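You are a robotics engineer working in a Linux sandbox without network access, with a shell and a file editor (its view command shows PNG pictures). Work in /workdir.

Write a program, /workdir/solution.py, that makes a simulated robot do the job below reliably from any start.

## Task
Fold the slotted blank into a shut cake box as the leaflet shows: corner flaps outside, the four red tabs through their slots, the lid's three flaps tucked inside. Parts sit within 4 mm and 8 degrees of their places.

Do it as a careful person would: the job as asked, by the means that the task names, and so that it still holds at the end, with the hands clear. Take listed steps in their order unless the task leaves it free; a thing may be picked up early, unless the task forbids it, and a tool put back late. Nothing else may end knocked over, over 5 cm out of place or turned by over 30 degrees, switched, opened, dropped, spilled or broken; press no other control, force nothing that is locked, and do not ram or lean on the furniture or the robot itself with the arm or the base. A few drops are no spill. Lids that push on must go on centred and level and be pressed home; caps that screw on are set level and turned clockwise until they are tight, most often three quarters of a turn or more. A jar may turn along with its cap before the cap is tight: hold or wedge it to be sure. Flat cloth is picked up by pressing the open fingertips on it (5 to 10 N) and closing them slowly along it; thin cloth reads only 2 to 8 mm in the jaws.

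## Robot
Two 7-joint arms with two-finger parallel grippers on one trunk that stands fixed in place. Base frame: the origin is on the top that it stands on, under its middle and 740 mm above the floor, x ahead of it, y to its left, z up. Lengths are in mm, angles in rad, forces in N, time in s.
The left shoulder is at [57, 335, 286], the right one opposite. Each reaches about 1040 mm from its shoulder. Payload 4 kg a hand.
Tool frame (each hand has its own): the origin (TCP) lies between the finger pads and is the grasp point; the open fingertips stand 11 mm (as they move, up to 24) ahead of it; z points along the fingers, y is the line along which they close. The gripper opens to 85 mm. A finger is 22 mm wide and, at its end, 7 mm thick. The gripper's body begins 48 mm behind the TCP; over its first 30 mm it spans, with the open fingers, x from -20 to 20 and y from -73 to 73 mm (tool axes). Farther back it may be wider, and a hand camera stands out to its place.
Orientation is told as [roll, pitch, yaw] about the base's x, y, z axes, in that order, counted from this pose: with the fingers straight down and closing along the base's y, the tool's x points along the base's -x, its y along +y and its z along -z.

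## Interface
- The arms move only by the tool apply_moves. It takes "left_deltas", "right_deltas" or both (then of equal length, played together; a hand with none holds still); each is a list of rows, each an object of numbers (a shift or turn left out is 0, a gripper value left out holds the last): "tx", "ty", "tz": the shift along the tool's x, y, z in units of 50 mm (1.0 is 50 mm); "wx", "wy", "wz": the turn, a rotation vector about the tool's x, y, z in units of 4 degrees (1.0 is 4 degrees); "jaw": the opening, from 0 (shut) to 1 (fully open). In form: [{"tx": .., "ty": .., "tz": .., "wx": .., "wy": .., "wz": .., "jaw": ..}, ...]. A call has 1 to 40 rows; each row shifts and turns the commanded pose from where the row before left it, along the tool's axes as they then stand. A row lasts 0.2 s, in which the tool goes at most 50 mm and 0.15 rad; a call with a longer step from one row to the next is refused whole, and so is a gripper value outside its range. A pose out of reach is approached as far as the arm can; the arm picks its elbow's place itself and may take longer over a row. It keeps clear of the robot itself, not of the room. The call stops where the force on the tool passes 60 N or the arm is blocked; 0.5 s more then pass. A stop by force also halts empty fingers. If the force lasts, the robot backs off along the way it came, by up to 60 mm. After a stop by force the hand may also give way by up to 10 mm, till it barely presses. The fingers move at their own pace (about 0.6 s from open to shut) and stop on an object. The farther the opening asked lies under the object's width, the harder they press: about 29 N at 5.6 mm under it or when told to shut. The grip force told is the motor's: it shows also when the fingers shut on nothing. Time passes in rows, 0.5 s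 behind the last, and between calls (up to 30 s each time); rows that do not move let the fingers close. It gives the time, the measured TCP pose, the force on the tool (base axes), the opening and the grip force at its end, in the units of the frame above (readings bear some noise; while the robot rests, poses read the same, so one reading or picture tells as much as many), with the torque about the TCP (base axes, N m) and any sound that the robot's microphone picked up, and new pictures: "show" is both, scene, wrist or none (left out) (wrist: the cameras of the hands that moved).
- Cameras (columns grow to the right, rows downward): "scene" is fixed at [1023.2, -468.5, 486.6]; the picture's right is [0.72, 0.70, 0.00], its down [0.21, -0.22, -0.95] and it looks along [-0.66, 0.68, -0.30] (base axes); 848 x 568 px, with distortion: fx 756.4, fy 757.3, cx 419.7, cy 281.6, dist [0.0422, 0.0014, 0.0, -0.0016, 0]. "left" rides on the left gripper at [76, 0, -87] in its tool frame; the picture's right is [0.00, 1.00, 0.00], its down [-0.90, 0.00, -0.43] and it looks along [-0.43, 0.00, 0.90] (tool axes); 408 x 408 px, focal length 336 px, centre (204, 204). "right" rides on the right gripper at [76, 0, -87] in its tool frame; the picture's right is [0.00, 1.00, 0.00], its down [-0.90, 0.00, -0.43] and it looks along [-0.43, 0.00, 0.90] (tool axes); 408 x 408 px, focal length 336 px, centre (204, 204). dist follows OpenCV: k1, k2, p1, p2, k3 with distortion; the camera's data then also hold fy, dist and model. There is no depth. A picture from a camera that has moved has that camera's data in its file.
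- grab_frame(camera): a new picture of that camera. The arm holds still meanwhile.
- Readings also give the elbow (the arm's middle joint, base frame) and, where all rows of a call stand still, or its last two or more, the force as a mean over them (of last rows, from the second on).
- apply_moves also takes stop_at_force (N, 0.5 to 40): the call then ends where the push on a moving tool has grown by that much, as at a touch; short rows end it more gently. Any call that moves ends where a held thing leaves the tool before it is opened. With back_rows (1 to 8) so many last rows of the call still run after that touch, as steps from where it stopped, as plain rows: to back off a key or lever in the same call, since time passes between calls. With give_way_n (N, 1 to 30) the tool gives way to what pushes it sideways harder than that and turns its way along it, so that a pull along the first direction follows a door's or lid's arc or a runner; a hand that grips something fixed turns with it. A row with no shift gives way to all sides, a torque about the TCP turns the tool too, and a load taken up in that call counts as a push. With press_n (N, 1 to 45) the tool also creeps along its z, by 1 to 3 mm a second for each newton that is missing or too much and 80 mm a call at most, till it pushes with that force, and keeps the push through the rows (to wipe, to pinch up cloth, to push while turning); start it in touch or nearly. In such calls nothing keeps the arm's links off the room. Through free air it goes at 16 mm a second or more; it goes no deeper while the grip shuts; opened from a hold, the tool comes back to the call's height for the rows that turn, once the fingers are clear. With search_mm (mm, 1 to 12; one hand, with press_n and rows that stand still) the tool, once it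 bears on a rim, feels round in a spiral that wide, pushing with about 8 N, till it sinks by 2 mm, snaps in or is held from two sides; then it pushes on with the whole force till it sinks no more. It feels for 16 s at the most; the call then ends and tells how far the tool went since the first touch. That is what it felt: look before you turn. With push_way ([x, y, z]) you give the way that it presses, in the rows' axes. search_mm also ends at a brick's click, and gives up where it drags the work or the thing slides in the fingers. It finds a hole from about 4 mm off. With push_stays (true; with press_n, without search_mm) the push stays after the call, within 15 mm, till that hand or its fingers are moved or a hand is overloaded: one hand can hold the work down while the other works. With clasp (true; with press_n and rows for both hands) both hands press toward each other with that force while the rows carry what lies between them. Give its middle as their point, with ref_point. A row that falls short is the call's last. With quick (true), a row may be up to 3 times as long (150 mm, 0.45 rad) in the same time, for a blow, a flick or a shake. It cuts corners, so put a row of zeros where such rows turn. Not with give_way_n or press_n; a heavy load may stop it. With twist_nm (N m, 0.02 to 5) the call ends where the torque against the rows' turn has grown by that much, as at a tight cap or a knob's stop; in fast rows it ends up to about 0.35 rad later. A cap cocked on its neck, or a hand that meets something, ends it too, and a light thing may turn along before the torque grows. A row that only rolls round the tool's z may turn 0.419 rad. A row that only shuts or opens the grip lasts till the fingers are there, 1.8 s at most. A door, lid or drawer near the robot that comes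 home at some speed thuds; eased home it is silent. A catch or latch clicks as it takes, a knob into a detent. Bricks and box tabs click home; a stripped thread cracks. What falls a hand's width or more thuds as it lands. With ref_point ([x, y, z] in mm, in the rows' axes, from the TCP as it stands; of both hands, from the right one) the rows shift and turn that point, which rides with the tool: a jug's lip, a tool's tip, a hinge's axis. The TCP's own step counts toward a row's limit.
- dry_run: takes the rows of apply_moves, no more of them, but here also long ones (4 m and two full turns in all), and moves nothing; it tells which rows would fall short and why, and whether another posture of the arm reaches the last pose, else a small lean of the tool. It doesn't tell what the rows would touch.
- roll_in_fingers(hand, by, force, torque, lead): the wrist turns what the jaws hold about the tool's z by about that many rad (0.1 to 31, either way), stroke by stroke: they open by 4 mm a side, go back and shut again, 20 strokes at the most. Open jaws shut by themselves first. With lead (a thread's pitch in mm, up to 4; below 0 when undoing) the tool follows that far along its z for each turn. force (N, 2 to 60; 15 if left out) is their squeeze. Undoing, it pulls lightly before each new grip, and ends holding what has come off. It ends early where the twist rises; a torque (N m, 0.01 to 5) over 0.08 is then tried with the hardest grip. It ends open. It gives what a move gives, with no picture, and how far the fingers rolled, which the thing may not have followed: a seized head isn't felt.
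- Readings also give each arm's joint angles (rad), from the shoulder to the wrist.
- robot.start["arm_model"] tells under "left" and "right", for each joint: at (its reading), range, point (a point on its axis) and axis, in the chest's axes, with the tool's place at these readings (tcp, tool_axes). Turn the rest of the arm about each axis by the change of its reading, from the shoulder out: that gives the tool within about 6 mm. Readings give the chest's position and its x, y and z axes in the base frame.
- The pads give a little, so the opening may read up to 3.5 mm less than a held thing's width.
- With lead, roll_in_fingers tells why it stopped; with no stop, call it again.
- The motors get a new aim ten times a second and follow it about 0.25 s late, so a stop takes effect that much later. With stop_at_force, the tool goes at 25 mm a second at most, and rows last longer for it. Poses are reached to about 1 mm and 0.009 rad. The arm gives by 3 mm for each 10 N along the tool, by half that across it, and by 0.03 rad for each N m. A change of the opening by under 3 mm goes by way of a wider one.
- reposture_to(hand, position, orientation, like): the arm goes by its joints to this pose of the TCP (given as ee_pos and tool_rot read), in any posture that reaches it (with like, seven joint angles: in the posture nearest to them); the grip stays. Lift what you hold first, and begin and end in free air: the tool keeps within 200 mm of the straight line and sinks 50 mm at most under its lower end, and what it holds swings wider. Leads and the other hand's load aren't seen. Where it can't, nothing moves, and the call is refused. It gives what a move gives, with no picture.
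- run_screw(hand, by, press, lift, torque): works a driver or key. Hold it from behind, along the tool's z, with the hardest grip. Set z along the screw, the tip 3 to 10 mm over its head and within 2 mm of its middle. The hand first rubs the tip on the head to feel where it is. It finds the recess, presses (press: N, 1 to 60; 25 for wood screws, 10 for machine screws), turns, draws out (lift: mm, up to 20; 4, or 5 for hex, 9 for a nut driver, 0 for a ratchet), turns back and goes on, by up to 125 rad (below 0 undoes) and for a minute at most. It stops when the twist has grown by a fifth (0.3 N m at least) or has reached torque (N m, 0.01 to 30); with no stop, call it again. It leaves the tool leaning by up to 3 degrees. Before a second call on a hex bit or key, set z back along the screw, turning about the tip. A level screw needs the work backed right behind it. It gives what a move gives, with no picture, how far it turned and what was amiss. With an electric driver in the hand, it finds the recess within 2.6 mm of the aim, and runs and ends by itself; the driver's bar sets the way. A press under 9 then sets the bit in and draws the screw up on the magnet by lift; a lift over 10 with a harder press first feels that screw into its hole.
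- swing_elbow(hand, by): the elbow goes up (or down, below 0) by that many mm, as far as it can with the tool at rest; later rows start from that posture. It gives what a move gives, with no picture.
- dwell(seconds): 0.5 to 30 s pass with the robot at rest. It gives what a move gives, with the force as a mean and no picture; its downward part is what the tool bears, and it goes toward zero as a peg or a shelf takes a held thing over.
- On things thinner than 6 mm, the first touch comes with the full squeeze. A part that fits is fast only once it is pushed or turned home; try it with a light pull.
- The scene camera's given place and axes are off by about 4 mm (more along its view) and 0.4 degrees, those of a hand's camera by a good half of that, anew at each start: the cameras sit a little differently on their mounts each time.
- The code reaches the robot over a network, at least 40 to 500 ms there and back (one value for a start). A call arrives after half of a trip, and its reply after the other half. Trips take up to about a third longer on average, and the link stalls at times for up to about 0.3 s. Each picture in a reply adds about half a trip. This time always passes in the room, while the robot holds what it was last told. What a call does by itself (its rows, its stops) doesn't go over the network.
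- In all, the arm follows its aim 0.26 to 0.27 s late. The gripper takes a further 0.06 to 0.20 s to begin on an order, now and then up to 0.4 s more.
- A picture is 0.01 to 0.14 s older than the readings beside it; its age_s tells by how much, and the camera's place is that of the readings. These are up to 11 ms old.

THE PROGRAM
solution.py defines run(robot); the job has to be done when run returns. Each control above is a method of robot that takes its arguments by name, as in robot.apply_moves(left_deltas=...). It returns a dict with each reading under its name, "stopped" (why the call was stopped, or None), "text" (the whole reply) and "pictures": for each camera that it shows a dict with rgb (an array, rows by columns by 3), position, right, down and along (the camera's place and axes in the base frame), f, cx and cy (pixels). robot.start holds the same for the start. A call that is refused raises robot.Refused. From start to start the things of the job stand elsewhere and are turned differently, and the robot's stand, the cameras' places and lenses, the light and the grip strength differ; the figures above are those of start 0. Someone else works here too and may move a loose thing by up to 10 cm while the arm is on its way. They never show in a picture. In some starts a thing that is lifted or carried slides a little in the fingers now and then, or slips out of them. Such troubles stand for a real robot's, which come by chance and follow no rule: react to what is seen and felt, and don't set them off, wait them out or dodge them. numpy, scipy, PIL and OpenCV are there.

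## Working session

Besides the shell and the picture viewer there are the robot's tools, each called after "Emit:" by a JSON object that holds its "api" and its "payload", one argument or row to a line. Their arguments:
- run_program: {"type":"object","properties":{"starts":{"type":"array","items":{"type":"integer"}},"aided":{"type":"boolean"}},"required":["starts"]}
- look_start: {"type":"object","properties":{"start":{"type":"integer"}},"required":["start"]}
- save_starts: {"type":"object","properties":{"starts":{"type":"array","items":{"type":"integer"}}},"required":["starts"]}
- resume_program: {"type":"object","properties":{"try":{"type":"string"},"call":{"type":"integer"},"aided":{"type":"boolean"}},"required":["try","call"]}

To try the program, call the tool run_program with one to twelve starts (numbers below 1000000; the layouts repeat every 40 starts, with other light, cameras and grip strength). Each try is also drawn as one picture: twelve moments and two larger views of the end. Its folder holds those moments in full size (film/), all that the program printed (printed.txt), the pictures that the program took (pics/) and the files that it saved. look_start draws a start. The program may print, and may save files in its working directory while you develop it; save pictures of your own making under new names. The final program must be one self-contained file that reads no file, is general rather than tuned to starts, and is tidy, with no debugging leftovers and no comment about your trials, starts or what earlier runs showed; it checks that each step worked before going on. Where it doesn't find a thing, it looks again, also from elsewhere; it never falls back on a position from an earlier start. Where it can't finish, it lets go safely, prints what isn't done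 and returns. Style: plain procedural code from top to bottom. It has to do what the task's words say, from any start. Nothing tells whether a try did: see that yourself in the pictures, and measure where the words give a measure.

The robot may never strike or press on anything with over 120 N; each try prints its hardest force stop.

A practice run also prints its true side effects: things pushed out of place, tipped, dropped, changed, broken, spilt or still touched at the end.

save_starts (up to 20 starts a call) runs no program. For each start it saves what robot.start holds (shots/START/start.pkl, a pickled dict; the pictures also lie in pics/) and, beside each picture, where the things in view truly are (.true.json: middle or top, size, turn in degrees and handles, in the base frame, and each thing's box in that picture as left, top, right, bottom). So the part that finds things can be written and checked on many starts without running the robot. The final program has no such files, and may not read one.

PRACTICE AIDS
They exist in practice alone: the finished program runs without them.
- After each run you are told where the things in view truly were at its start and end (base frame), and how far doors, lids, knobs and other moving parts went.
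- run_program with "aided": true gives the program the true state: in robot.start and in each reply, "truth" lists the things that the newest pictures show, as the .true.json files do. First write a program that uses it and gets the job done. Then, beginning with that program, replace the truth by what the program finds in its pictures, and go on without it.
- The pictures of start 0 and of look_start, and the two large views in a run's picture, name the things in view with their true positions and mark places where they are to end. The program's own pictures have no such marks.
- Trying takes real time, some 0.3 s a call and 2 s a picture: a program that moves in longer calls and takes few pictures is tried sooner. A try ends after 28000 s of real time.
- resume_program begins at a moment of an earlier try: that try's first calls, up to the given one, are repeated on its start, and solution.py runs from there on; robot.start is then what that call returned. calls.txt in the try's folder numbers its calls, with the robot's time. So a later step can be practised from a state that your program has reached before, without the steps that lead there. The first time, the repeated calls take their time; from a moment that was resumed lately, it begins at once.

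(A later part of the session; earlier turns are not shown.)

Emit:
{"api": "run_program", "payload": {
  "starts": [36,14,28,2,3,4,6,7,8,11,12,13],
  "aided": true
}}

```text
start 36: the simulator could not run this start; take another

start 14: the program ran to its end; ended at 2071 s after 540 calls; force stops 0; side effects: none; picture: runs/042_start14/film.png
truly, at the start (base frame, mm): sturdy cake box middle [53.0, 130.0, 1.0], turned 175.0 degrees; sturdy cake box back left tab middle [151.0, 40.0, 8.0], turned to 16.0 degrees (shut 84.0, open 0.0); sturdy cake box left wall middle [155.0, 121.0, 9.0], turned to 14.0 degrees (shut 90.0, open 0.0); sturdy cake box back left corner flap middle [129.0, 29.0, 3.0], turned to 10.0 degrees (shut 90.0, open 0.0); sturdy cake box front left tab middle [165.0, 198.0, 12.0], turned to 16.0 degrees (shut 84.0, open 0.0); sturdy cake box left dust flap middle [122.0, -65.0, 6.0], turned to 14.0 degrees (shut 90.0, open 0.0); sturdy cake box front left corner flap middle [146.0, 214.0, 10.0], turned to 10.0 degrees (shut 90.0, open 0.0)
truly, at the end (base frame, mm): sturdy cake box middle [122.0, 207.0, 62.0], turned 174.0 degrees; sturdy cake box front left corner flap middle [189.0, 167.0, 108.0], turned to 90.7 degrees (shut 90.0, open 0.0); sturdy cake box front wall middle [118.0, 174.0, 122.0], turned to 90.5 degrees (shut 90.0, open 0.0); sturdy cake box left wall middle [187.0, 166.0, 61.0], turned to 90.0 degrees (shut 90.0, open 0.0); sturdy cake box back left tab middle [186.0, 181.0, 31.0], turned to 88.3 degrees (shut 84.0, open 0.0); sturdy cake box back left corner flap middle [190.0, 168.0, 15.0], turned to 87.0 degrees (shut 90.0, open 0.0); sturdy cake box left dust flap middle [173.0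, 74.0, 22.0], turned to 95.4 degrees (shut 90.0, open 0.0); sturdy cake box right wall middle [50.0, 180.0, 61.0], turned to 89.9 degrees (shut 90.0, open 0.0); sturdy cake box back wall middle [118.0, 174.0, 1.0], turned to 90.5 degrees (shut 90.0, open 0.0); sturdy cake box lid middle [109.0, 81.0, 1.0], turned to 0.0 degrees (shut 90.0, open 0.0); sturdy cake box right dust flap middle [45.0, 88.0, 22.0], turned to 95.9 degrees (shut 90.0, open 0.0)
truly, parts that move: sturdy cake box back left tab turns from 84 (shut) to 0 (open) degrees: 16 at the start, 16 to 169.6 on the way, 88.3 at the end; sturdy cake box left wall turns from 90 (shut) to 0 (open) degrees: 14 at the start, 13.9 to 164.4 on the way, 90 at the end; sturdy cake box back left corner flap turns from 90 (shut) to 0 (open) degrees: 10 at the start, 6.8 to 98.9 on the way, 87 at the end; sturdy cake box front left tab turns from 84 (shut) to 0 (open) degrees: 16 at the start, 16 to 172 on the way, 90.9 at the end; sturdy cake box left dust flap turns from 90 (shut) to 0 (open) degrees: 14 at the start, 14 to 161.9 on the way, 95.4 at the end; sturdy cake box front left corner flap turns from 90 (shut) to 0 (open) degrees: 10 at the start, -1 to 90.8 on the way, 90.7 at the end; sturdy cake box front wall turns from 90 (shut) to 0 (open) degrees: 12 at the start, 5.5 to 90.5 on the way, 90.5 at the end; sturdy cake box back wall turns from 90 (shut) to 0 (open) degrees: -0 at the start, -0.1 to 90.6 on the way, 90.5 at the end
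Snag: no place for the next fold can be reached
Snag: no place for the next fold can be reached
Snag: no place for the next fold can be reached
Snag: no place for the next fold can be reached
Snag: no place for the next fold can be reached
Snag: no place for the next fold can be reached
Snag: no place for the next fold can be reached
Snag: no place for the next fold can be reached
Not done. Still to be folded: lid
540 2030 end t90 fw90 bw90 l0 tf81 lw92 ldf98 flcf90 flt81 blcf90 blt86 rw88 rdf95 frcf90 frt86 brcf90 brt88

start 28: the program ran to its end; ended at 3243 s after 956 calls; force stops 0; side effects: none; picture: runs/042_start28/film.png
truly, at the start (base frame, mm): sturdy cake box middle [8.0, -147.0, 1.0], turned -29.0 degrees; cake box leaflet middle [302.0, -343.0, 133.0], turned -91.0 degrees; green staff t-shirt middle [457.0, 93.0, 44.0], its own corners (two of the hem, then the upper outer ends) [[363.0, 85.0, 4.0], [467.0, 112.0, 2.0], [376.0, -36.0, 12.0], [388.0, 152.0, 1.0]], the middle of its top edge [567.0, 61.0, 5.0], 12% lying open; sturdy cake box right dust flap middle [175.0, -25.0, 6.0], turned to 14.0 degrees (shut 90.0, open 0.0)
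truly, at the end (base frame, mm): cake box leaflet middle [302.0, -343.0, 133.0], turned -91.0 degrees; sturdy cake box tuck flap middle [191.0, 140.0, 56.0], turned to 89.1 degrees (shut 90.0, open 0.0); sturdy cake box lid middle [133.0, 153.0, 67.0], turned to 90.4 degrees (shut 90.0, open 0.0); sturdy cake box right wall middle [149.0, 220.0, 35.0], turned to 89.9 degrees (shut 90.0, open 0.0); sturdy cake box front wall middle [193.0, 139.0, 34.0], turned to 89.8 degrees (shut 90.0, open 0.0); green staff t-shirt middle [457.0, 93.0, 44.0], its own corners (two of the hem, then the upper outer ends) [[363.0, 85.0, 4.0], [467.0, 112.0, 2.0], [376.0, -36.0, 12.0], [388.0, 152.0, 1.0]], the middle of its top edge [567.0, 61.0, 5.0], 12% lying open; sturdy cake box front left corner flap middle [163.0, 73.0, 33.0], turned to 90.1 degrees (shut 90.0, open 0.0); sturdy cake box left dust flap middle [118.0, 90.0, 46.0], turned to 94.0 degrees (shut 90.0, open 0.0); sturdy cake box back wall middle [74.0, 167.0, 34.0], turned to 90.5 degrees (shut 90.0, open 0.0); sturdy cake box left wall middle [117.0, 86.0, 35.0], turned to 89.7 degrees (shut 90.0, open 0.0); sturdy cake box back left corner flap middle [71.0, 95.0, 33.0], turned to 89.7 degrees (shut 90.0, open 0.0)
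truly, parts that move: sturdy cake box right dust flap turns from 90 (shut) to 0 (open) degrees: 14 at the start, 14 to 161.6 on the way, 94.5 at the end; sturdy cake box tuck flap turns from 90 (shut) to 0 (open) degrees: 16 at the start, 16 to 150.1 on the way, 89.1 at the end; sturdy cake box back right tab turns from 84 (shut) to 0 (open) degrees: 16 at the start, 16 to 170.8 on the way, 88.4 at the end; sturdy cake box right wall turns from 90 (shut) to 0 (open) degrees: 14 at the start, 14 to 164.4 on the way, 89.9 at the end; sturdy cake box back right corner flap turns from 90 (shut) to 0 (open) degrees: 10 at the start, 7 to 96.6 on the way, 89.2 at the end; sturdy cake box front right tab turns from 84 (shut) to 0 (open) degrees: 16 at the start, 16 to 172 on the way, 90.4 at the end; sturdy cake box front right corner flap turns from 90 (shut) to 0 (open) degrees: 10 at the start, -0.7 to 90.7 on the way, 88.6 at the end; sturdy cake box lid turns from 90 (shut) to 0 (open) degrees: -0 at the start, -0.2 to 90.4 on the way, 90.4 at the end
Snag: the blank is not where it was
Snag: the blank is not where it was
Snag: the blank is not where it was
The box is folded and shut.
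956 3243 end t0 fw90 bw90 l94 tf82 lw93 ldf91 flcf90 flt83 blcf90 blt86 rw93 rdf94 frcf90 frt93 brcf90 brt70

start 2: the simulator could not run this start; take another

start 3: the program ran to its end; ended at 1085 s after 235 calls; force stops 0; side effects: none; picture: runs/042_start3/film.png
truly, at the start (base frame, mm): sturdy cake box middle [231.0, -322.0, 1.0], turned -139.0 degrees; green staff t-shirt middle [328.0, 176.0, 44.0], its own corners (two of the hem, then the upper outer ends) [[268.0, 104.0, 4.0], [322.0, 197.0, 2.0], [363.0, 28.0, 12.0], [237.0, 170.0, 1.0]], the middle of its top edge [429.0, 232.0, 5.0], 12% lying open; sturdy cake box tuck flap middle [401.0, -515.0, 4.0], turned to 16.0 degrees (shut 90.0, open 0.0); sturdy cake box lid middle [355.0, -463.0, 1.0], turned to -0.0 degrees (shut 90.0, open 0.0); sturdy cake box left dust flap middle [421.0, -406.0, 6.0], turned to 14.0 degrees (shut 90.0, open 0.0); sturdy cake box right dust flap middle [290.0, -521.0, 6.0], turned to 14.0 degrees (shut 90.0, open 0.0); sturdy cake box back wall middle [293.0, -393.0, 1.0], turned to -0.0 degrees (shut 90.0, open 0.0); sturdy cake box back left corner flap middle [356.0, -336.0, 3.0], turned to 10.0 degrees (shut 90.0, open 0.0); sturdy cake box back right corner flap middle [229.0, -448.0, 3.0], turned to 10.0 degrees (shut 90.0, open 0.0); sturdy cake box back left tab middle [363.0, -313.0, 8.0], turned to 16.0 degrees (shut 84.0, open 0.0); cake box leaflet middle [501.0, -217.0, 133.0], turned -54.0 degrees
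truly, at the end (base frame, mm): sturdy cake box middle [231.0, -322.0, 1.0], turned -139.0 degrees; green staff t-shirt middle [328.0, 176.0, 44.0], its own corners (two of the hem, then the upper outer ends) [[268.0, 104.0, 4.0], [322.0, 197.0, 2.0], [363.0, 28.0, 12.0], [237.0, 170.0, 1.0]], the middle of its top edge [429.0, 232.0, 5.0], 12% lying open; cake box leaflet middle [501.0, -217.0, 133.0], turned -54.0 degrees; sturdy cake box left wall middle [308.0, -254.0, 9.0], turned to 14.0 degrees (shut 90.0, open 0.0); sturdy cake box back left tab middle [363.0, -313.0, 8.0], turned to 16.0 degrees (shut 84.0, open 0.0); sturdy cake box front left tab middle [258.0, -193.0, 12.0], turned to 16.0 degrees (shut 84.0, open 0.0); sturdy cake box back left corner flap middle [356.0, -336.0, 3.0], turned to 10.0 degrees (shut 90.0, open 0.0); sturdy cake box front left corner flap middle [233.0, -197.0, 10.0], turned to 10.0 degrees (shut 90.0, open 0.0); sturdy cake box back wall middle [293.0, -393.0, 1.0], turned to -0.0 degrees (shut 90.0, open 0.0); sturdy cake box front wall middle [169.0, -252.0, 8.0], turned to 12.0 degrees (shut 90.0, open 0.0); sturdy cake box left dust flap middle [421.0, -406.0, 6.0], turned to 14.0 degrees (shut 90.0, open 0.0); sturdy cake box right wall middle [154.0, -390.0, 9.0], turned to 14.0 degrees (shut 90.0, open 0.0); sturdy cake box lid middle [355.0, -463.0, 1.0], turned to -0.0 degrees (shut 90.0, open 0.0); sturdy cake box back right corner flap middle [229.0, -448.0, 3.0], turned to 10.0 degrees (shut 90.0, open 0.0); sturdy cake box front right corner flap middle [106.0, -309.0, 10.0], turned to 10.0 degrees (shut 90.0, open 0.0); sturdy cake box back right tab middle [205.0, -452.0, 8.0], turned to 16.0 degrees (shut 84.0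, open 0.0)
truly, parts that move: sturdy cake box tuck flap turns from 90 (shut) to 0 (open) degrees: 16 at the start, 16 to 16 on the way, 16 at the end; sturdy cake box lid turns from 90 (shut) to 0 (open) degrees: -0 at the start, -0 to -0 on the way, -0 at the end; sturdy cake box left dust flap turns from 90 (shut) to 0 (open) degrees: 14 at the start, 14 to 14 on the way, 14 at the end; sturdy cake box right dust flap turns from 90 (shut) to 0 (open) degrees: 14 at the start, 14 to 14 on the way, 14 at the end; sturdy cake box back wall turns from 90 (shut) to 0 (open) degrees: -0 at the start, -0 to -0 on the way, -0 at the end; sturdy cake box back left corner flap turns from 90 (shut) to 0 (open) degrees: 10 at the start, 10 to 10 on the way, 10 at the end; sturdy cake box back right corner flap turns from 90 (shut) to 0 (open) degrees: 10 at the start, 10 to 10 on the way, 10 at the end; sturdy cake box back left tab turns from 84 (shut) to 0 (open) degrees: 16 at the start, 16 to 16 on the way, 16 at the end
1.73 -0.07  1.62 -2.54]
Snag: the right hand was stopped: out of reach
 53  242 REFUSED right it found no way there; nothing moved [ 0.86  0.21  0.03  1.62 -0.08  1.62 -0.46] [ 1.24  0.17 -0.    1.73 -0.07  1.62 -2.54]
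Snag: the right hand was stopped: out of reach
 71  316 REFUSED right it found no way there; nothing moved [ 0.56  0.26 -0.01  1.6  -0.12  1.64  1.05] [ 1.24  0.17 -0.    1.73 -0.07  1.62 -2.54]
Snag: the right hand was stopped: out of reach
 89  397 REFUSED right it found no way there; nothing moved [ 0.58  0.28 -0.05  1.54 -0.12  1.65  0.09] [ 1.24  0.17 -0.    1.73 -0.07  1.62 -2.54]
Snag: the right hand was stopped: out of reach
107  478 REFUSED right it found no way there; nothing moved [ 0.48  0.29 -0.06  1.53 -0.12  1.65  1.2 ] [ 1.24  0.17 -0.    1.73 -0.07  1.62 -2.54]
Snag: the right hand was stopped: out of reach
124  558 REFUSED right it found no way there; nothing moved [ 0.78  0.23 -0.03  1.62 -0.11  1.64 -0.12] [ 1.24  0.17 -0.    1.73 -0.07  1.62 -2.54]
Snag: the right hand was stopped: out of reach
142  646 REFUSED right it found no way there; nothing moved [ 0.77  0.21  0.    1.61 -0.11  1.62 -1.36] [ 1.24  0.17 -0.    1.73 -0.07  1.62 -2.54]
Snag: the right hand was stopped: out of reach
160  727 REFUSED right it found no way there; nothing moved [ 0.54  0.25 -0.04  1.57 -0.12  1.65  1.59] [ 1.24  0.17 -0.    1.73 -0.07  1.62 -2.54]
Snag: the right hand was stopped: out of reach
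177  810 REFUSED right it found no way there; nothing moved [ 0.72  0.25 -0.01  1.6  -0.1   1.64  0.75] [ 1.24  0.17 -0.    1.73 -0.07  1.62 -2.54]
Snag: the right hand was stopped: out of reach
195  896 REFUSED right it found no way there; nothing moved [ 0.57  0.26 -0.04  1.57 -0.11  1.64  0.41] [ 1.24  0.17 -0.    1.73 -0.07  1.62 -2.54]
Snag: the right hand was stopped: out of reach
214  983 REFUSED right it found no way there; nothing moved [ 0.92  0.23  0.03  1.66 -0.09  1.62 -0.25] [ 1.24  0.17 -0.    1.73 -0.07  1.62 -2.54]
Snag: the right hand was stopped: out of reach
232 1066 REFUSED right it found no way there; nothing moved [ 0.58  0.28 -0.04  1.54 -0.12  1.65  0.34] [ 1.24  0.17 -0.    1.73 -0.07  1.62 -2.54]
Snag: the right hand was stopped: out of reach
Not done. Still to be folded: front wall, back wall, lid, tuck flap, left wall, left dust flap, front left corner flap, front left tab, back left corner flap, back left tab, right wall, right dust flap, front right corner flap, front right tab, back right corner flap, back right tab

start 4: the simulator could not run this start; take another

start 6: the program ran to its end; ended at 2311 s after 645 calls; force stops 0; side effects: none; picture: runs/042_start6/film.png
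truly, at the start (base frame, mm): sturdy cake box middle [249.0, -323.0, 1.0], turned -114.0 degrees; green staff t-shirt middle [399.0, 176.0, 44.0], its own corners (two of the hem, then the upper outer ends) [[338.0, 104.0, 4.0], [393.0, 197.0, 2.0], [433.0, 28.0, 12.0], [308.0, 170.0, 1.0]], the middle of its top edge [500.0, 232.0, 5.0], 12% lying open; sturdy cake box right dust flap middle [386.0, -478.0, 6.0], turned to 14.0 degrees (shut 90.0, open 0.0); sturdy cake box back right tab middle [280.0, -452.0, 8.0], turned to 16.0 degrees (shut 84.0, open 0.0); sturdy cake box back right corner flap middle [300.0, -438.0, 3.0], turned to 10.0 degrees (shut 90.0, open 0.0); sturdy cake box tuck flap middle [484.0, -427.0, 4.0], turned to 16.0 degrees (shut 90.0, open 0.0); sturdy cake box lid middle [421.0, -399.0, 1.0], turned to -0.0 degrees (shut 90.0, open 0.0); sturdy cake box back wall middle [335.0, -361.0, 1.0], turned to -0.0 degrees (shut 90.0, open 0.0); sturdy cake box right wall middle [208.0, -416.0, 9.0], turned to 14.0 degrees (shut 90.0, open 0.0); sturdy cake box left dust flap middle [456.0, -320.0, 6.0], turned to 14.0 degrees (shut 90.0, open 0.0); sturdy cake box back left corner flap middle [369.0, -283.0, 3.0], turned to 10.0 degrees (shut 90.0, open 0.0); sturdy cake box back left tab middle [365.0, -259.0, 8.0], turned to 16.0 degrees (shut 84.0, open 0.0); cake box leaflet middle [637.0, -259.0, 133.0], turned -49.0 degrees
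truly, at the end (base frame, mm): sturdy cake box lid middle [290.0, -297.0, 67.0], turned to 90.6 degrees (shut 90.0, open 0.0); sturdy cake box tuck flap middle [326.0, -249.0, 56.0], turned to 88.4 degrees (shut 90.0, open 0.0); sturdy cake box front wall middle [327.0, -248.0, 34.0], turned to 89.6 degrees (shut 90.0, open 0.0); sturdy cake box right dust flap middle [238.0, -258.0, 46.0], turned to 94.1 degrees (shut 90.0, open 0.0); sturdy cake box left wall middle [345.0, -339.0, 35.0], turned to 90.3 degrees (shut 90.0, open 0.0); sturdy cake box front right corner flap middle [262.0, -217.0, 33.0], turned to 90.0 degrees (shut 90.0, open 0.0); sturdy cake box right wall middle [236.0, -256.0, 35.0], turned to 90.9 degrees (shut 90.0, open 0.0); sturdy cake box back wall middle [254.0, -345.0, 34.0], turned to 90.5 degrees (shut 90.0, open 0.0); sturdy cake box back left corner flap middle [318.0, -377.0, 33.0], turned to 90.2 degrees (shut 90.0, open 0.0); sturdy cake box back right corner flap middle [206.0, -291.0, 33.0], turned to 90.6 degrees (shut 90.0, open 0.0); green staff t-shirt middle [399.0, 176.0, 44.0], its own corners (two of the hem, then the upper outer ends) [[338.0, 104.0, 4.0], [393.0, 197.0, 2.0], [433.0, 28.0, 12.0], [308.0, 170.0, 1.0]], the middle of its top edge [500.0, 232.0, 5.0], 12% lying open; sturdy cake box back right tab middle [220.0, -282.0, 20.0], turned to 89.0 degrees (shut 84.0, open 0.0); cake box leaflet middle [637.0, -259.0, 133.0], turned -49.0 degrees
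truly, parts that move: sturdy cake box right dust flap turns from 90 (shut) to 0 (open) degrees: 14 at the start, 14 to 160.1 on the way, 94.1 at the end; sturdy cake box back right tab turns from 84 (shut) to 0 (open) degrees: 16 at the start, 16 to 172 on the way, 89 at the end; sturdy cake box back right corner flap turns from 90 (shut) to 0 (open) degrees: 10 at the start, 5.3 to 95.9 on the way, 90.6 at the end; sturdy cake box tuck flap turns from 90 (shut) to 0 (open) degrees: 16 at the start, 16 to 154.4 on the way, 88.4 at the end; sturdy cake box lid turns from 90 (shut) to 0 (open) degrees: -0 at the start, -0.3 to 90.6 on the way, 90.6 at the end; sturdy cake box back wall turns from 90 (shut) to 0 (open) degrees: -0 at the start, -0.1 to 90.6 on the way, 90.5 at the end; sturdy cake box right wall turns from 90 (shut) to 0 (open) degrees: 14 at the start, 14 to 163.7 on the way, 90.9 at the end; sturdy cake box left dust flap turns from 90 (shut) to 0 (open) degrees: 14 at the start, 14 to 158.8 on the way, 93 at the end
The box is folded and shut.
645 2311 end t0 fw90 bw90 l92 tf89 lw90 ldf96 flcf90 flt81 blcf90 blt87 rw92 rdf96 frcf90 frt83 brcf90 brt86

start 7: the program ran to its end; ended at 1131 s after 241 calls; force stops 0; side effects: none; picture: runs/042_start7/film.png
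truly, at the start (base frame, mm): sturdy cake box middle [214.0, -290.0, 1.0], turned 49.0 degrees; green staff t-shirt middle [328.0, 176.0, 44.0], its own corners (two of the hem, then the upper outer ends) [[268.0, 104.0, 4.0], [322.0, 197.0, 2.0], [363.0, 28.0, 12.0], [237.0, 170.0, 1.0]], the middle of its top edge [429.0, 232.0, 5.0], 12% lying open; sturdy cake box front left corner flap middle [227.0, -414.0, 10.0], turned to 10.0 degrees (shut 90.0, open 0.0); sturdy cake box front wall middle [284.0, -351.0, 8.0], turned to 12.0 degrees (shut 90.0, open 0.0); cake box leaflet middle [590.0, -264.0, 133.0], turned -47.0 degrees; sturdy cake box front right corner flap middle [339.0, -287.0, 10.0], turned to 10.0 degrees (shut 90.0, open 0.0)
truly, at the end (base frame, mm): sturdy cake box middle [214.0, -290.0, 1.0], turned 49.0 degrees; green staff t-shirt middle [328.0, 176.0, 44.0], its own corners (two of the hem, then the upper outer ends) [[268.0, 104.0, 4.0], [322.0, 197.0, 2.0], [363.0, 28.0, 12.0], [237.0, 170.0, 1.0]], the middle of its top edge [429.0, 232.0, 5.0], 12% lying open; sturdy cake box front right corner flap middle [339.0, -287.0, 10.0], turned to 10.0 degrees (shut 90.0, open 0.0); sturdy cake box right wall middle [281.0, -213.0, 9.0], turned to 14.0 degrees (shut 90.0, open 0.0); sturdy cake box front wall middle [284.0, -351.0, 8.0], turned to 12.0 degrees (shut 90.0, open 0.0); sturdy cake box back right tab middle [223.0, -157.0, 8.0], turned to 16.0 degrees (shut 84.0, open 0.0); cake box leaflet middle [590.0, -264.0, 133.0], turned -47.0 degrees; sturdy cake box back right corner flap middle [200.0, -165.0, 3.0], turned to 10.0 degrees (shut 90.0, open 0.0); sturdy cake box front left corner flap middle [227.0, -414.0, 10.0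], turned to 10.0 degrees (shut 90.0, open 0.0); sturdy cake box front left tab middle [203.0, -421.0, 12.0], turned to 16.0 degrees (shut 84.0, open 0.0); sturdy cake box back wall middle [143.0, -227.0, 1.0], turned to -0.0 degrees (shut 90.0, open 0.0); sturdy cake box left wall middle [146.0, -367.0, 9.0], turned to 14.0 degrees (shut 90.0, open 0.0); sturdy cake box back left corner flap middle [88.0, -292.0, 3.0], turned to 10.0 degrees (shut 90.0, open 0.0); sturdy cake box right dust flap middle [129.0, -100.0, 6.0], turned to 14.0 degrees (shut 90.0, open 0.0); sturdy cake box lid middle [72.0, -166.0, 1.0], turned to -0.0 degrees (shut 90.0, open 0.0); sturdy cake box left dust flap middle [15.0, -231.0, 6.0], turned to 14.0 degrees (shut 90.0, open 0.0)
truly, parts that move: sturdy cake box front left corner flap turns from 90 (shut) to 0 (open) degrees: 10 at the start, 10 to 10 on the way, 10 at the end; sturdy cake box front wall turns from 90 (shut) to 0 (open) degrees: 12 at the start, 12 to 12 on the way, 12 at the end; sturdy cake box front right corner flap turns from 90 (shut) to 0 (open) degrees: 10 at the start, 10 to 10 on the way, 10 at the end; sturdy cake box right wall turns from 90 (shut) to 0 (open) degrees: 14 at the start, 14 to 14 on the way, 14 at the end; sturdy cake box back right corner flap turns from 90 (shut) to 0 (open) degrees: 10 at the start, 10 to 10 on the way, 10 at the end; sturdy cake box back wall turns from 90 (shut) to 0 (open) degrees: -0 at the start, -0 to -0 on the way, -0 at the end; sturdy cake box left wall turns from 90 (shut) to 0 (open) degrees: 14 at the start, 14 to 14 on the way, 14 at the end; sturdy cake box back left corner flap turns from 90 (shut) to 0 (open) degrees: 10 at the start, 10 to 10 on the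 way, 10 at the end
4  1.68 -0.09  1.63 -1.74] [ 1.24  0.17 -0.    1.73 -0.07  1.62 -2.54]
Snag: the right hand was stopped: out of reach
 72  325 REFUSED right it found no way there; nothing moved [ 0.85  0.23  0.01  1.64 -0.1   1.63  0.16] [ 1.24  0.17 -0.    1.73 -0.07  1.62 -2.54]
 75  339 REFUSED right it found no way there; nothing moved [ 0.68  0.32 -0.6   1.87  0.18  1.35 -2.78] [ 1.24  0.17 -0.    1.73 -0.07  1.62 -2.54]
Snag: the right hand was stopped: out of reach
 93  424 REFUSED right it found no way there; nothing moved [ 1.04  0.21  0.01  1.67 -0.09  1.63 -1.42] [ 1.24  0.17 -0.    1.73 -0.07  1.62 -2.54]
Snag: the right hand was stopped: out of reach
111  512 REFUSED right it found no way there; nothing moved [ 0.78  0.23  0.02  1.63 -0.09  1.62 -0.84] [ 1.24  0.17 -0.    1.73 -0.07  1.62 -2.54]
Snag: the right hand was stopped: out of reach
129  599 REFUSED right it found no way there; nothing moved [ 0.77  0.25 -0.04  1.63 -0.09  1.63 -0.26] [ 1.24  0.17 -0.    1.73 -0.07  1.62 -2.54]
Snag: the right hand was stopped: out of reach
147  686 REFUSED right it found no way there; nothing moved [ 0.66  0.25 -0.02  1.62 -0.11  1.62 -0.8 ] [ 1.24  0.17 -0.    1.73 -0.07  1.62 -2.54]
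Snag: the right hand was stopped: out of reach
166  770 REFUSED right it found no way there; nothing moved [ 0.48  0.28 -0.06  1.54 -0.11  1.65  1.33] [ 1.24  0.17 -0.    1.73 -0.07  1.62 -2.54]
Snag: the right hand was stopped: out of reach
184  853 REFUSED right it found no way there; nothing moved [ 0.51  0.29 -0.02  1.53 -0.13  1.64  1.03] [ 1.24  0.17 -0.    1.73 -0.07  1.62 -2.54]
Snag: the right hand was stopped: out of reach
202  940 REFUSED right it found no way there; nothing moved [ 0.61  0.23 -0.03  1.62 -0.09  1.63 -0.49] [ 1.24  0.17 -0.    1.73 -0.07  1.62 -2.54]
Snag: the right hand was stopped: out of reach
220 1024 REFUSED right it found no way there; nothing moved [ 0.68  0.28 -0.02  1.57 -0.12  1.64  0.34] [ 1.24  0.17 -0.    1.73 -0.07  1.62 -2.54]
Snag: the right hand was stopped: out of reach
238 1113 REFUSED right it found no way there; nothing moved [ 0.69  0.2   0.01  1.54 -0.1   1.64 -1.63] [ 1.24  0.17 -0.    1.73 -0.07  1.62 -2.54]
Snag: the right hand was stopped: out of reach
Not done. Still to be folded: front wall, back wall, lid, tuck flap, left wall, left dust flap, front left corner flap, front left tab, back left corner flap, back left tab, right wall, right dust flap, front right corner flap, front right tab, back right corner flap, back right tab

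start 8: the program did not end by itself; ended at 120 s after 21 calls; force stops 0; side effects: none; picture: runs/042_start8/film.png
truly, at the start (base frame, mm): sturdy cake box middle [100.0, 179.0, 1.0], turned -26.0 degrees; sturdy cake box right wall middle [192.0, 133.0, 9.0], turned to 14.0 degrees (shut 90.0, open 0.0); sturdy cake box front right corner flap middle [136.0, 59.0, 10.0], turned to 10.0 degrees (shut 90.0, open 0.0); sturdy cake box back right corner flap middle [218.0, 225.0, 3.0], turned to 10.0 degrees (shut 90.0, open 0.0); sturdy cake box right dust flap middle [262.0, 309.0, 6.0], turned to 14.0 degrees (shut 90.0, open 0.0); sturdy cake box front wall middle [59.0, 95.0, 8.0], turned to 12.0 degrees (shut 90.0, open 0.0); sturdy cake box tuck flap middle [214.0, 410.0, 4.0], turned to 16.0 degrees (shut 90.0, open 0.0); sturdy cake box back wall middle [142.0, 263.0, 1.0], turned to -0.0 degrees (shut 90.0, open 0.0)
truly, at the end (base frame, mm): sturdy cake box middle [100.0, 179.0, 1.0], turned -26.0 degrees; sturdy cake box right dust flap middle [262.0, 309.0, 6.0], turned to 14.0 degrees (shut 90.0, open 0.0); sturdy cake box back right tab middle [231.0, 204.0, 8.0], turned to 16.0 degrees (shut 84.0, open 0.0); sturdy cake box back right corner flap middle [218.0, 225.0, 3.0], turned to 10.0 degrees (shut 90.0, open 0.0); sturdy cake box lid middle [184.0, 347.0, 1.0], turned to -0.0 degrees (shut 90.0, open 0.0); sturdy cake box right wall middle [192.0, 133.0, 9.0], turned to 14.0 degrees (shut 90.0, open 0.0); sturdy cake box tuck flap middle [214.0, 410.0, 4.0], turned to 16.0 degrees (shut 90.0, open 0.0); sturdy cake box back wall middle [142.0, 263.0, 1.0], turned to -0.0 degrees (shut 90.0, open 0.0);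 sturdy cake box left dust flap middle [106.0, 386.0, 6.0], turned to 14.0 degrees (shut 90.0, open 0.0); sturdy cake box front right corner flap middle [136.0, 59.0, 10.0], turned to 10.0 degrees (shut 90.0, open 0.0); sturdy cake box front wall middle [59.0, 95.0, 8.0], turned to 12.0 degrees (shut 90.0, open 0.0); sturdy cake box left wall middle [9.0, 224.0, 9.0], turned to 14.0 degrees (shut 90.0, open 0.0)
truly, parts that move: sturdy cake box right wall turns from 90 (shut) to 0 (open) degrees: 14 at the start, 14 to 14 on the way, 14 at the end; sturdy cake box front right corner flap turns from 90 (shut) to 0 (open) degrees: 10 at the start, 10 to 10 on the way, 10 at the end; sturdy cake box back right corner flap turns from 90 (shut) to 0 (open) degrees: 10 at the start, 10 to 10 on the way, 10 at the end; sturdy cake box right dust flap turns from 90 (shut) to 0 (open) degrees: 14 at the start, 14 to 14 on the way, 14 at the end; sturdy cake box front wall turns from 90 (shut) to 0 (open) degrees: 12 at the start, 12 to 12 on the way, 12 at the end; sturdy cake box tuck flap turns from 90 (shut) to 0 (open) degrees: 16 at the start, 16 to 16 on the way, 16 at the end; sturdy cake box back wall turns from 90 (shut) to 0 (open) degrees: -0 at the start, -0 to -0 on the way, -0 at the end; sturdy cake box lid turns from 90 (shut) to 0 (open) degrees: -0 at the start, -0 to -0 on the way, -0 at the end

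start 11: the program ran to its end; ended at 1989 s after 530 calls; force stops 0; side effects: none; picture: runs/042_start11/film.png
truly, at the start (base frame, mm): sturdy cake box middle [170.0, -162.0, 1.0], turned -42.0 degrees; cake box leaflet middle [450.0, -360.0, 133.0], turned -96.0 degrees; green staff t-shirt middle [607.0, 43.0, 44.0], its own corners (two of the hem, then the upper outer ends) [[513.0, 35.0, 4.0], [617.0, 62.0, 2.0], [526.0, -86.0, 12.0], [538.0, 102.0, 1.0]], the middle of its top edge [717.0, 11.0, 5.0], 12% lying open; sturdy cake box right dust flap middle [361.0, -80.0, 6.0], turned to 14.0 degrees (shut 90.0, open 0.0); sturdy cake box tuck flap middle [343.0, 29.0, 4.0], turned to 16.0 degrees (shut 90.0, open 0.0); sturdy cake box lid middle [297.0, -22.0, 1.0], turned to -0.0 degrees (shut 90.0, open 0.0); sturdy cake box back right tab middle [303.0, -173.0, 8.0], turned to 16.0 degrees (shut 84.0, open 0.0); sturdy cake box back right corner flap middle [296.0, -149.0, 3.0], turned to 10.0 degrees (shut 90.0, open 0.0)
truly, at the end (base frame, mm): sturdy cake box middle [277.0, 271.0, 1.0], turned 108.0 degrees; sturdy cake box lid middle [276.0, 270.0, 69.0], turned to 88.8 degrees (shut 90.0, open 0.0); sturdy cake box tuck flap middle [333.0, 289.0, 59.0], turned to 90.9 degrees (shut 90.0, open 0.0); sturdy cake box left dust flap middle [297.0, 209.0, 48.0], turned to 94.5 degrees (shut 90.0, open 0.0); cake box leaflet middle [450.0, -360.0, 133.0], turned -96.0 degrees; sturdy cake box front wall middle [335.0, 289.0, 34.0], turned to 89.8 degrees (shut 90.0, open 0.0); sturdy cake box front left corner flap middle [343.0, 217.0, 33.0], turned to 90.6 degrees (shut 90.0, open 0.0); sturdy cake box left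 wall middle [298.0, 205.0, 35.0], turned to 90.9 degrees (shut 90.0, open 0.0); sturdy cake box right wall middle [256.0, 336.0, 35.0], turned to 89.9 degrees (shut 90.0, open 0.0); sturdy cake box back left corner flap middle [254.0, 188.0, 33.0], turned to 88.7 degrees (shut 90.0, open 0.0); sturdy cake box back wall middle [219.0, 252.0, 34.0], turned to 90.5 degrees (shut 90.0, open 0.0); green staff t-shirt middle [607.0, 43.0, 44.0], its own corners (two of the hem, then the upper outer ends) [[513.0, 35.0, 4.0], [617.0, 62.0, 2.0], [526.0, -86.0, 12.0], [538.0, 102.0, 1.0]], the middle of its top edge [717.0, 11.0, 5.0], 12% lying open
truly, parts that move: sturdy cake box right dust flap turns from 90 (shut) to 0 (open) degrees: 14 at the start, 14 to 163 on the way, 95.4 at the end; sturdy cake box tuck flap turns from 90 (shut) to 0 (open) degrees: 16 at the start, 16 to 157.1 on the way, 90.9 at the end; sturdy cake box lid turns from 90 (shut) to 0 (open) degrees: -0 at the start, -0.3 to 88.8 on the way, 88.8 at the end; sturdy cake box back right tab turns from 84 (shut) to 0 (open) degrees: 16 at the start, 16 to 168.9 on the way, 89.1 at the end; sturdy cake box back right corner flap turns from 90 (shut) to 0 (open) degrees: 10 at the start, 5.8 to 98.9 on the way, 88.8 at the end; sturdy cake box left dust flap turns from 90 (shut) to 0 (open) degrees: 14 at the start, 14 to 161.9 on the way, 94.5 at the end; sturdy cake box right wall turns from 90 (shut) to 0 (open) degrees: 14 at the start, 14 to 164.1 on the way, 89.9 at the end; sturdy cake box front right tab turns from 84 (shut) to 0 (open) degrees: 16 at the start, 16 to 172 on the way, 92.2 at the end
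The box is folded and shut.
530 1988 end t0 fw90 bw90 l91 tf91 lw90 ldf97 flcf90 flt84 blcf90 blt78 rw90 rdf103 frcf90 frt89 brcf90 brt79

start 12: the simulator could not run this start; take another

start 13: the simulator could not run this start; take another
```

```bash
cd /workdir/src && ./sm 042 | cut -c1-900; dmesg 2>/dev/null | tail -3; head -30 ../runs/042_start3/log.txt | cut -c1-200
```

```text
## 042_start11 W41:rw92 > W70:lw92 t88:blt89 t104:brt90 t120:frt93 t137:flt92 o154:blcf51 o171:brcf52 > F198:frcf*91 F231:flcf*91 B265:blcf*91 > B312:brcf*90 D331:tf89 D347:ldf95 D365:rdf96 > > F401:frcf88 S431:090 > F448:flcf91 L476:l SURVEY89 {'MISFIT': 3, 'look_closer': 20, 'resync': 8} real 2680
    fw90 bw90 l89 tf91 lw91 ldf94 flcf91 flt92 blcf89 blt89 rw90 rdf95 frcf90 frt92 brcf89 brt89
## 042_start12  {} real 
    t0 fw90 bw90 l91 tf91 lw90 ldf97 flcf90 flt84 blcf90 blt78 rw90 rdf103 frcf90 frt89 brcf90 brt79 real 2680
## 042_start13  {} real 
    t0 fw90 bw90 l91 tf91 lw90 ldf97 flcf90 flt84 blcf90 blt78 rw90 rdf103 frcf90 frt89 brcf90 brt79 real 2680
## 042_start14 ~ ~ W55:lw93 > ~ W94:rw92 t111:flt91 t126:frt91 > t152:brt90 t168:blt89 o183:brcf49 o202:blcf51 > > F240:frcf*91 > > F295:flcf*91 B328:blcf*89 > > B385:brcf*91 D413:rdf96 D430:tf83 F446:frcf91 > > D488:ldf95 F506:flcf91 !532[no place for the next fold can be reached] !533[no place for the next fold can be reached] !534[no place for the next fold can be reached] !535[no place for the next fold can be reached] !536[no place for the next fold can be reached] !537[no place for the next fold can be reached] !538[no place for the next fold can be reached] !539[no place for the next fold can be reached] {'MISFIT': 2, 'look_closer': 20, 'resync': 1} real 2874
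    fw90 bw90 l0 tf83 lw90 ldf95 flcf91 flt91 blcf87 blt88 rw90 rdf96 frcf90 frt91 brcf90 brt89
## 042_start2  {} real 
    t90 fw90 bw90 l0 tf81 lw92 ldf98 flcf90 flt81 blcf90 blt86 rw88 rdf95 frcf90 frt86 brcf90 brt88 real 2874
## 042_start28 W47:rw94 > W81:lw93 t102:brt89 t121:frt91 t142:flt92 > t171:blt90 o191:blcf51 o210:brcf50 F242:flcf*91 > F301:frcf*86 B345:blcf*91 F392:frcf*90 > B436:brcf*91 D456:rdf95 F479:flcf91 D508:tf85 > > > > > F629:frcf !632[the blank is not where it was]89 F645:frcf !649[the blank is not where it was]89 > F673:frcf91 > F713:flcf !724[the blank is not where it was]90 F730:flcf91 B759:brcf91 > B790:blcf90 D835:ldf94 > S871:090 L882:l SURVEY90 {'scan': 9, 'MISFIT': 6, 'look_closer': 40} real 3977
    fw90 bw90 l90 tf89 lw90 ldf94 flcf90 flt92 blcf90 blt89 rw90 rdf94 frcf89 frt90 brcf89 brt88
## 042_start3 !20[the right hand was stopped: out of reach] !37[the right hand was stopped: out of reach] !54[the right hand was stopped: out of reach] !72[the right hand was stopped: out of reach] !90[the right hand was stopped: out of reach] !108[the right hand was stopped: out of reach] !125[the right hand was stopped: out of reach] !143[the right hand was stopped: out of reach] !161[the right hand was stopped: out of reach] !178[the right hand was stopped: out of reach] !196[the right hand was stopped: out of reach] !215[the right hand was stopped: out of reach] !233[the right hand was stopped: out of reach] {'REFUSED': 13} real 
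    t0 fw90 bw90 l94 tf82 lw93 ldf91 flcf90 flt83 blcf90 blt86 rw93 rdf94 frcf90 frt93 brcf90 brt70 real 3977
## 042_start36  {} real 
    t0 fw90 bw90 l94 tf82 lw93 ldf91 flcf90 flt83 blcf90 blt86 rw93 rdf94 frcf90 frt93 brcf90 brt70 real 3977
## 042_start4  {} real 
    t0 fw90 bw90 l94 tf82 lw93 ldf91 flcf90 flt83 blcf90 blt86 rw93 rdf94 frcf90 frt93 brcf90 brt70 real 3977
## 042_start6 W46:rw93 W68:lw92 t85:flt91 t102:brt90 t122:blt90 t140:frt91 o160:brcf50 o183:blcf49 F202:flcf*91 > F251:frcf*91 B293:blcf*91 B336:brcf*91 D356:tf88 D375:ldf94 > > > F420:flcf91 D451:rdf95 F471:frcf91 > > S517:090 > B534:blcf91 > B576:brcf91 L608:l91 {'MISFIT': 2, 'look_closer': 25, 'resync': 7} real 2959
    fw90 bw90 l91 tf88 lw90 ldf93 flcf89 flt90 blcf90 blt90 rw91 rdf94 frcf90 frt91 brcf91 brt89
## 042_start7 !20[the right hand was stopped: out of reach] !38[the right hand was stopped: out of reach] !55[the right hand was stopped: out of reach] !76[the right hand was stopped: out of reach] !94[the right hand was stopped: out of reach] !112[the right hand was stopped: out of reach] !130[the right hand was stopped: out of reach] !148[the right hand was stopped: out of reach] !167[the right hand was stopped: out of reach] !185[the right hand was stopped: out of reach] !203[the right hand was stopped: out of reach] !221[the right hand was stopped: out of reach] !239[the right hand was stopped: out of reach] {'REFUSED': 14} real 
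    t0 fw90 bw90 l92 tf89 lw90 ldf96 flcf90 flt81 blcf90 blt87 rw92 rdf96 frcf90 frt83 brcf90 brt86 real 2959
## 042_start8  {} real 
    t0 fw90 bw90 l92 tf89 lw90 ldf96 flcf90 flt81 blcf90 blt87 rw92 rdf96 frcf90 frt83 brcf90 brt86 real 2959
  0    0 room 3 views, origin in table frame [-240. -112.    0.] yaw 45
  0    0 posture left -35 True [325. 200. 320.] [-0.3  0.2 -0.9] 0.8
  0    0 posture right 0 False [ 325. -260.  320.] [-0.4  0.  -0.9] 1.6
 19   84 REFUSED right it found no way there; nothing moved [ 0.48  0.27 -0.06  1.58 -0.12  1.65  1.08] [ 1.24  0.17 -0.    1.73 -0.07  1.62 -2.54]
 20   93 TROUBLE the right hand was stopped: out of reach
 36  159 REFUSED right it found no way there; nothing moved [ 0.38  0.25 -0.04  1.56 -0.13  1.65  0.77] [ 1.24  0.17 -0.    1.73 -0.07  1.62 -2.54]
 37  167 TROUBLE the right hand was stopped: out of reach
 53  242 REFUSED right it found no way there; nothing moved [ 0.86  0.21  0.03  1.62 -0.08  1.62 -0.46] [ 1.24  0.17 -0.    1.73 -0.07  1.62 -2.54]
 54  249 TROUBLE the right hand was stopped: out of reach
 71  316 REFUSED right it found no way there; nothing moved [ 0.56  0.26 -0.01  1.6  -0.12  1.64  1.05] [ 1.24  0.17 -0.    1.73 -0.07  1.62 -2.54]
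 72  325 TROUBLE the right hand was stopped: out of reach
 89  397 REFUSED right it found no way there; nothing moved [ 0.58  0.28 -0.05  1.54 -0.12  1.65  0.09] [ 1.24  0.17 -0.    1.73 -0.07  1.62 -2.54]
 90  404 TROUBLE the right hand was stopped: out of reach
107  478 REFUSED right it found no way there; nothing moved [ 0.48  0.29 -0.06  1.53 -0.12  1.65  1.2 ] [ 1.24  0.17 -0.    1.73 -0.07  1.62 -2.54]
108  484 TROUBLE the right hand was stopped: out of reach
124  558 REFUSED right it found no way there; nothing moved [ 0.78  0.23 -0.03  1.62 -0.11  1.64 -0.12] [ 1.24  0.17 -0.    1.73 -0.07  1.62 -2.54]
125  566 TROUBLE the right hand was stopped: out of reach
142  646 REFUSED right it found no way there; nothing moved [ 0.77  0.21  0.    1.61 -0.11  1.62 -1.36] [ 1.24  0.17 -0.    1.73 -0.07  1.62 -2.54]
143  653 TROUBLE the right hand was stopped: out of reach
160  727 REFUSED right it found no way there; nothing moved [ 0.54  0.25 -0.04  1.57 -0.12  1.65  1.59] [ 1.24  0.17 -0.    1.73 -0.07  1.62 -2.54]
161  738 TROUBLE the right hand was stopped: out of reach
177  810 REFUSED right it found no way there; nothing moved [ 0.72  0.25 -0.01  1.6  -0.1   1.64  0.75] [ 1.24  0.17 -0.    1.73 -0.07  1.62 -2.54]
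178  820 TROUBLE the right hand was stopped: out of reach
195  896 REFUSED right it found no way there; nothing moved [ 0.57  0.26 -0.04  1.57 -0.11  1.64  0.41] [ 1.24  0.17 -0.    1.73 -0.07  1.62 -2.54]
196  905 TROUBLE the right hand was stopped: out of reach
214  983 REFUSED right it found no way there; nothing moved [ 0.92  0.23  0.03  1.66 -0.09  1.62 -0.25] [ 1.24  0.17 -0.    1.73 -0.07  1.62 -2.54]
215  990 TROUBLE the right hand was stopped: out of reach
232 1066 REFUSED right it found no way there; nothing moved [ 0.58  0.28 -0.04  1.54 -0.12  1.65  0.34] [ 1.24  0.17 -0.    1.73 -0.07  1.62 -2.54]
233 1075 TROUBLE the right hand was stopped: out of reach
```

```bash
cd /workdir/src && cat > t20.py <<'EOF'
import sys,glob,re
for d in sys.argv[1:]:
    print('##',d);rows=[]
    for l in open(f'../runs/{d}/log.txt'):
        w=l.split()
        if len(w)>2 and w[2]=='TRUE':
            a={k:int(v) for k,v in re.findall(r' ([a-z]+)(-?\d+)',l)}
            if a.get('flcf',0)>70 or a.get('frcf',0)>70: rows.append((int(w[1]),a))
    print('t   ',' '.join('%4d'%t for t,a in rows))
    for k in('flcf','frcf','blcf','brcf'): print(k,' '.join('%4d'%a.get(k,-1) for t,a in rows),' tab',rows[-1][1].get(k[:2]+'t'))
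EOF
python t20.py 042_start14 042_start28 042_start6 042_start11 039_start28; ./lg 042_start14 380 540 | cut -c1-130 | grep -v TRUE
```

```text
## 042_start14
t    1111 1178 1310 1450 1503 1598 1667 1724 1806 1868 1937 2030 2030 2030 2030 2030 2030 2030 2030 2030
flcf    5    5   91   90   90   90   90   90   89   89   89   91   91   91   91   91   91   91   91   91  tab 91
frcf   91   91   90   90   90   90   89   89   91   90   90   90   90   90   90   90   90   90   90   90  tab 91
blcf   51   51   51   89   88   88   88   88   88   88   87   87   87   87   87   87   87   87   87   87  tab 88
brcf   49   49   49   49   49   91   90   90   90   90   90   90   90   90   90   90   90   90   90   90  tab 89
## 042_start28
t    1053 1102 1254 1402 1516 1552 1610 1692 1783 1859 1940 2012 2080 2150 2223 2271 2324 2361 2454 2486 2538 2631 2689 2724 2814 2903 2936 2975 3243
flcf   91   91   90   90   89   89   89   89   91   90   90   90   90   90   90   90   90   90   90   90   90   91   90   90   90   89   89   90   90  tab 92
frcf    5    5   86   50   90   90   90   90   90   89   89   89   89   89   89   89   89   89   91   91   91   90   90   90   89   89   89   89   89  tab 90
blcf   51   51   51   91   90   90   90   90   89   89   89   89   89   89   89   89   89   89   89   89   89   88   88   88   90   90   90   90   90  tab 89
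brcf   50   50   50   50   50   50   91   90   90   90   90   90   89   89   89   89   89   89   89   89   89   89   91   90   90   90   90   90   89  tab 88
## 042_start6
t     896  934 1097 1250 1311 1374 1439 1498 1525 1635 1696 1791 1844 1876 1897 2012 2037 2147 2311
flcf   91   91   90   90   90   90   89   89   89   91   91   90   90   90   90   90   90   89   89  tab 90
frcf    5    5   91   90   90   90   90   89   89   89   89   91   91   91   91   91   90   90   90  tab 91
blcf   49   49   49   91   91   91   90   90   90   90   90   89   89   89   89   91   91   90   90  tab 90
brcf   50   50   50   50   91   91   90   90   90   90   90   90   89   89   89   89   89   91   91  tab 89
## 042_start11
t     870 1005 1135 1180 1248 1310 1370 1440 1477 1508 1588 1619 1648 1736 1988
flcf    5   91   90   90   90   90   89   89   89   89   89   89   89   91   91  tab 92
frcf   91   90   90   90   89   89   89   89   89   89   88   88   88   90   90  tab 92
blcf   51   51   91   91   91   91   90   90   90   90   89   89   89   89   89  tab 89
brcf   52   52   52   52   90   90   90   90   90   90   90   90   90   89   89  tab 89
## 039_start28
t     872 1012 1045 1213 1248 1278 1309 1340 1375 1406 1436 1476
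flcf   91   91   91   90   90   90   90   90   90   89   89   89  tab 89
frcf    5   91   91   90   90   90   90   90   90   89   89   89  tab 89
blcf   49   48   48   91   91   91   91   91   90   90   90   90  tab 88
brcf   49   49   49   49   49   49   49   49   49   49   49   49  tab 88
380 1491 way right right wall 15 42 1 F [-0. 1. -0.]
385 1503 back_corner_job back right cf right 1.44
392 1524 way left front wall [ 50. 83. 122.] [ 0.2 -0.2 -1. ] F [ 0. 2. 14.]
396 1535 heard: click
399 1539 way right 36 32 0 1 F [ 7. -3. 0.]
413 1598 lid_flap_job right dust flap left 1.08
418 1618 way right front wall [ 39. 88. 124.] [-0.6 0. -0.8] F [ 1. -1. 15.]
423 1644 way left 62 10 16 1 F [ 0. 1. -0.]
430 1667 lid_flap_job tuck flap right 1.00
435 1684 way left lid [ 10. 190. 1.] [ 0.3 -0. -1. ] F [-0. 5. 19.]
439 1702 way right 35 0 32 1 F [1. 1. 4.]
446 1724 front_corner_job front right cf right 1.52
451 1741 way left front wall [-45. 82. 124.] [-0. -0.6 -0.8] F [-2. 2. 13.]
456 1753 way right 25 16 1 F [ 7. 1. -1.]
470 1806 carry right pinch [ 79. -308. 354.] -> [ 54. 42. 279.]
474 1823 way right right wall 15 42 1 F [ 1. 1. -0.]
479 1839 carry right pinch [ 54. 42. 279.] -> [129. 267. 174.]
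483 1852 way right straddle -35 0 -1 F [-0. -1. 2.]
488 1868 lid_flap_job left dust flap right 1.02
493 1885 way left front wall [ -0. 81. 122.] [-0. -0.3 -1. ] F [-1. -1. 16.]
499 1914 way right 62 10 16 1 F [-0. -1. 0.]
506 1937 front_corner_job front left cf left 1.46
511 1956 way right front wall [ 45. 88. 120.] [ 0. 0. -1.] F [ 0. 3. 13.]
518 1969 way left 15 -16 1 F [-7. -0. 1.]
532 2030 TROUBLE no place for the next fold can be reached
533 2030 TROUBLE no place for the next fold can be reached
534 2030 TROUBLE no place for the next fold can be reached
535 2030 TROUBLE no place for the next fold can be reached
536 2030 TROUBLE no place for the next fold can be reached
537 2030 TROUBLE no place for the next fold can be reached
538 2030 TROUBLE no place for the next fold can be reached
539 2030 TROUBLE no place for the next fold can be reached
540 2030 end t90 fw90 bw90 l0 tf81 lw92 ldf98 flcf90 flt81 blcf90 blt86 rw88 rdf95 frcf90 frt86 brcf90 brt88
```

```bash
cd /workdir && cat > solution.py <<'EOF'
def run(robot):
    s = robot.start
    print(s['text'][:1500])
EOF
```

```text
(no output)
```

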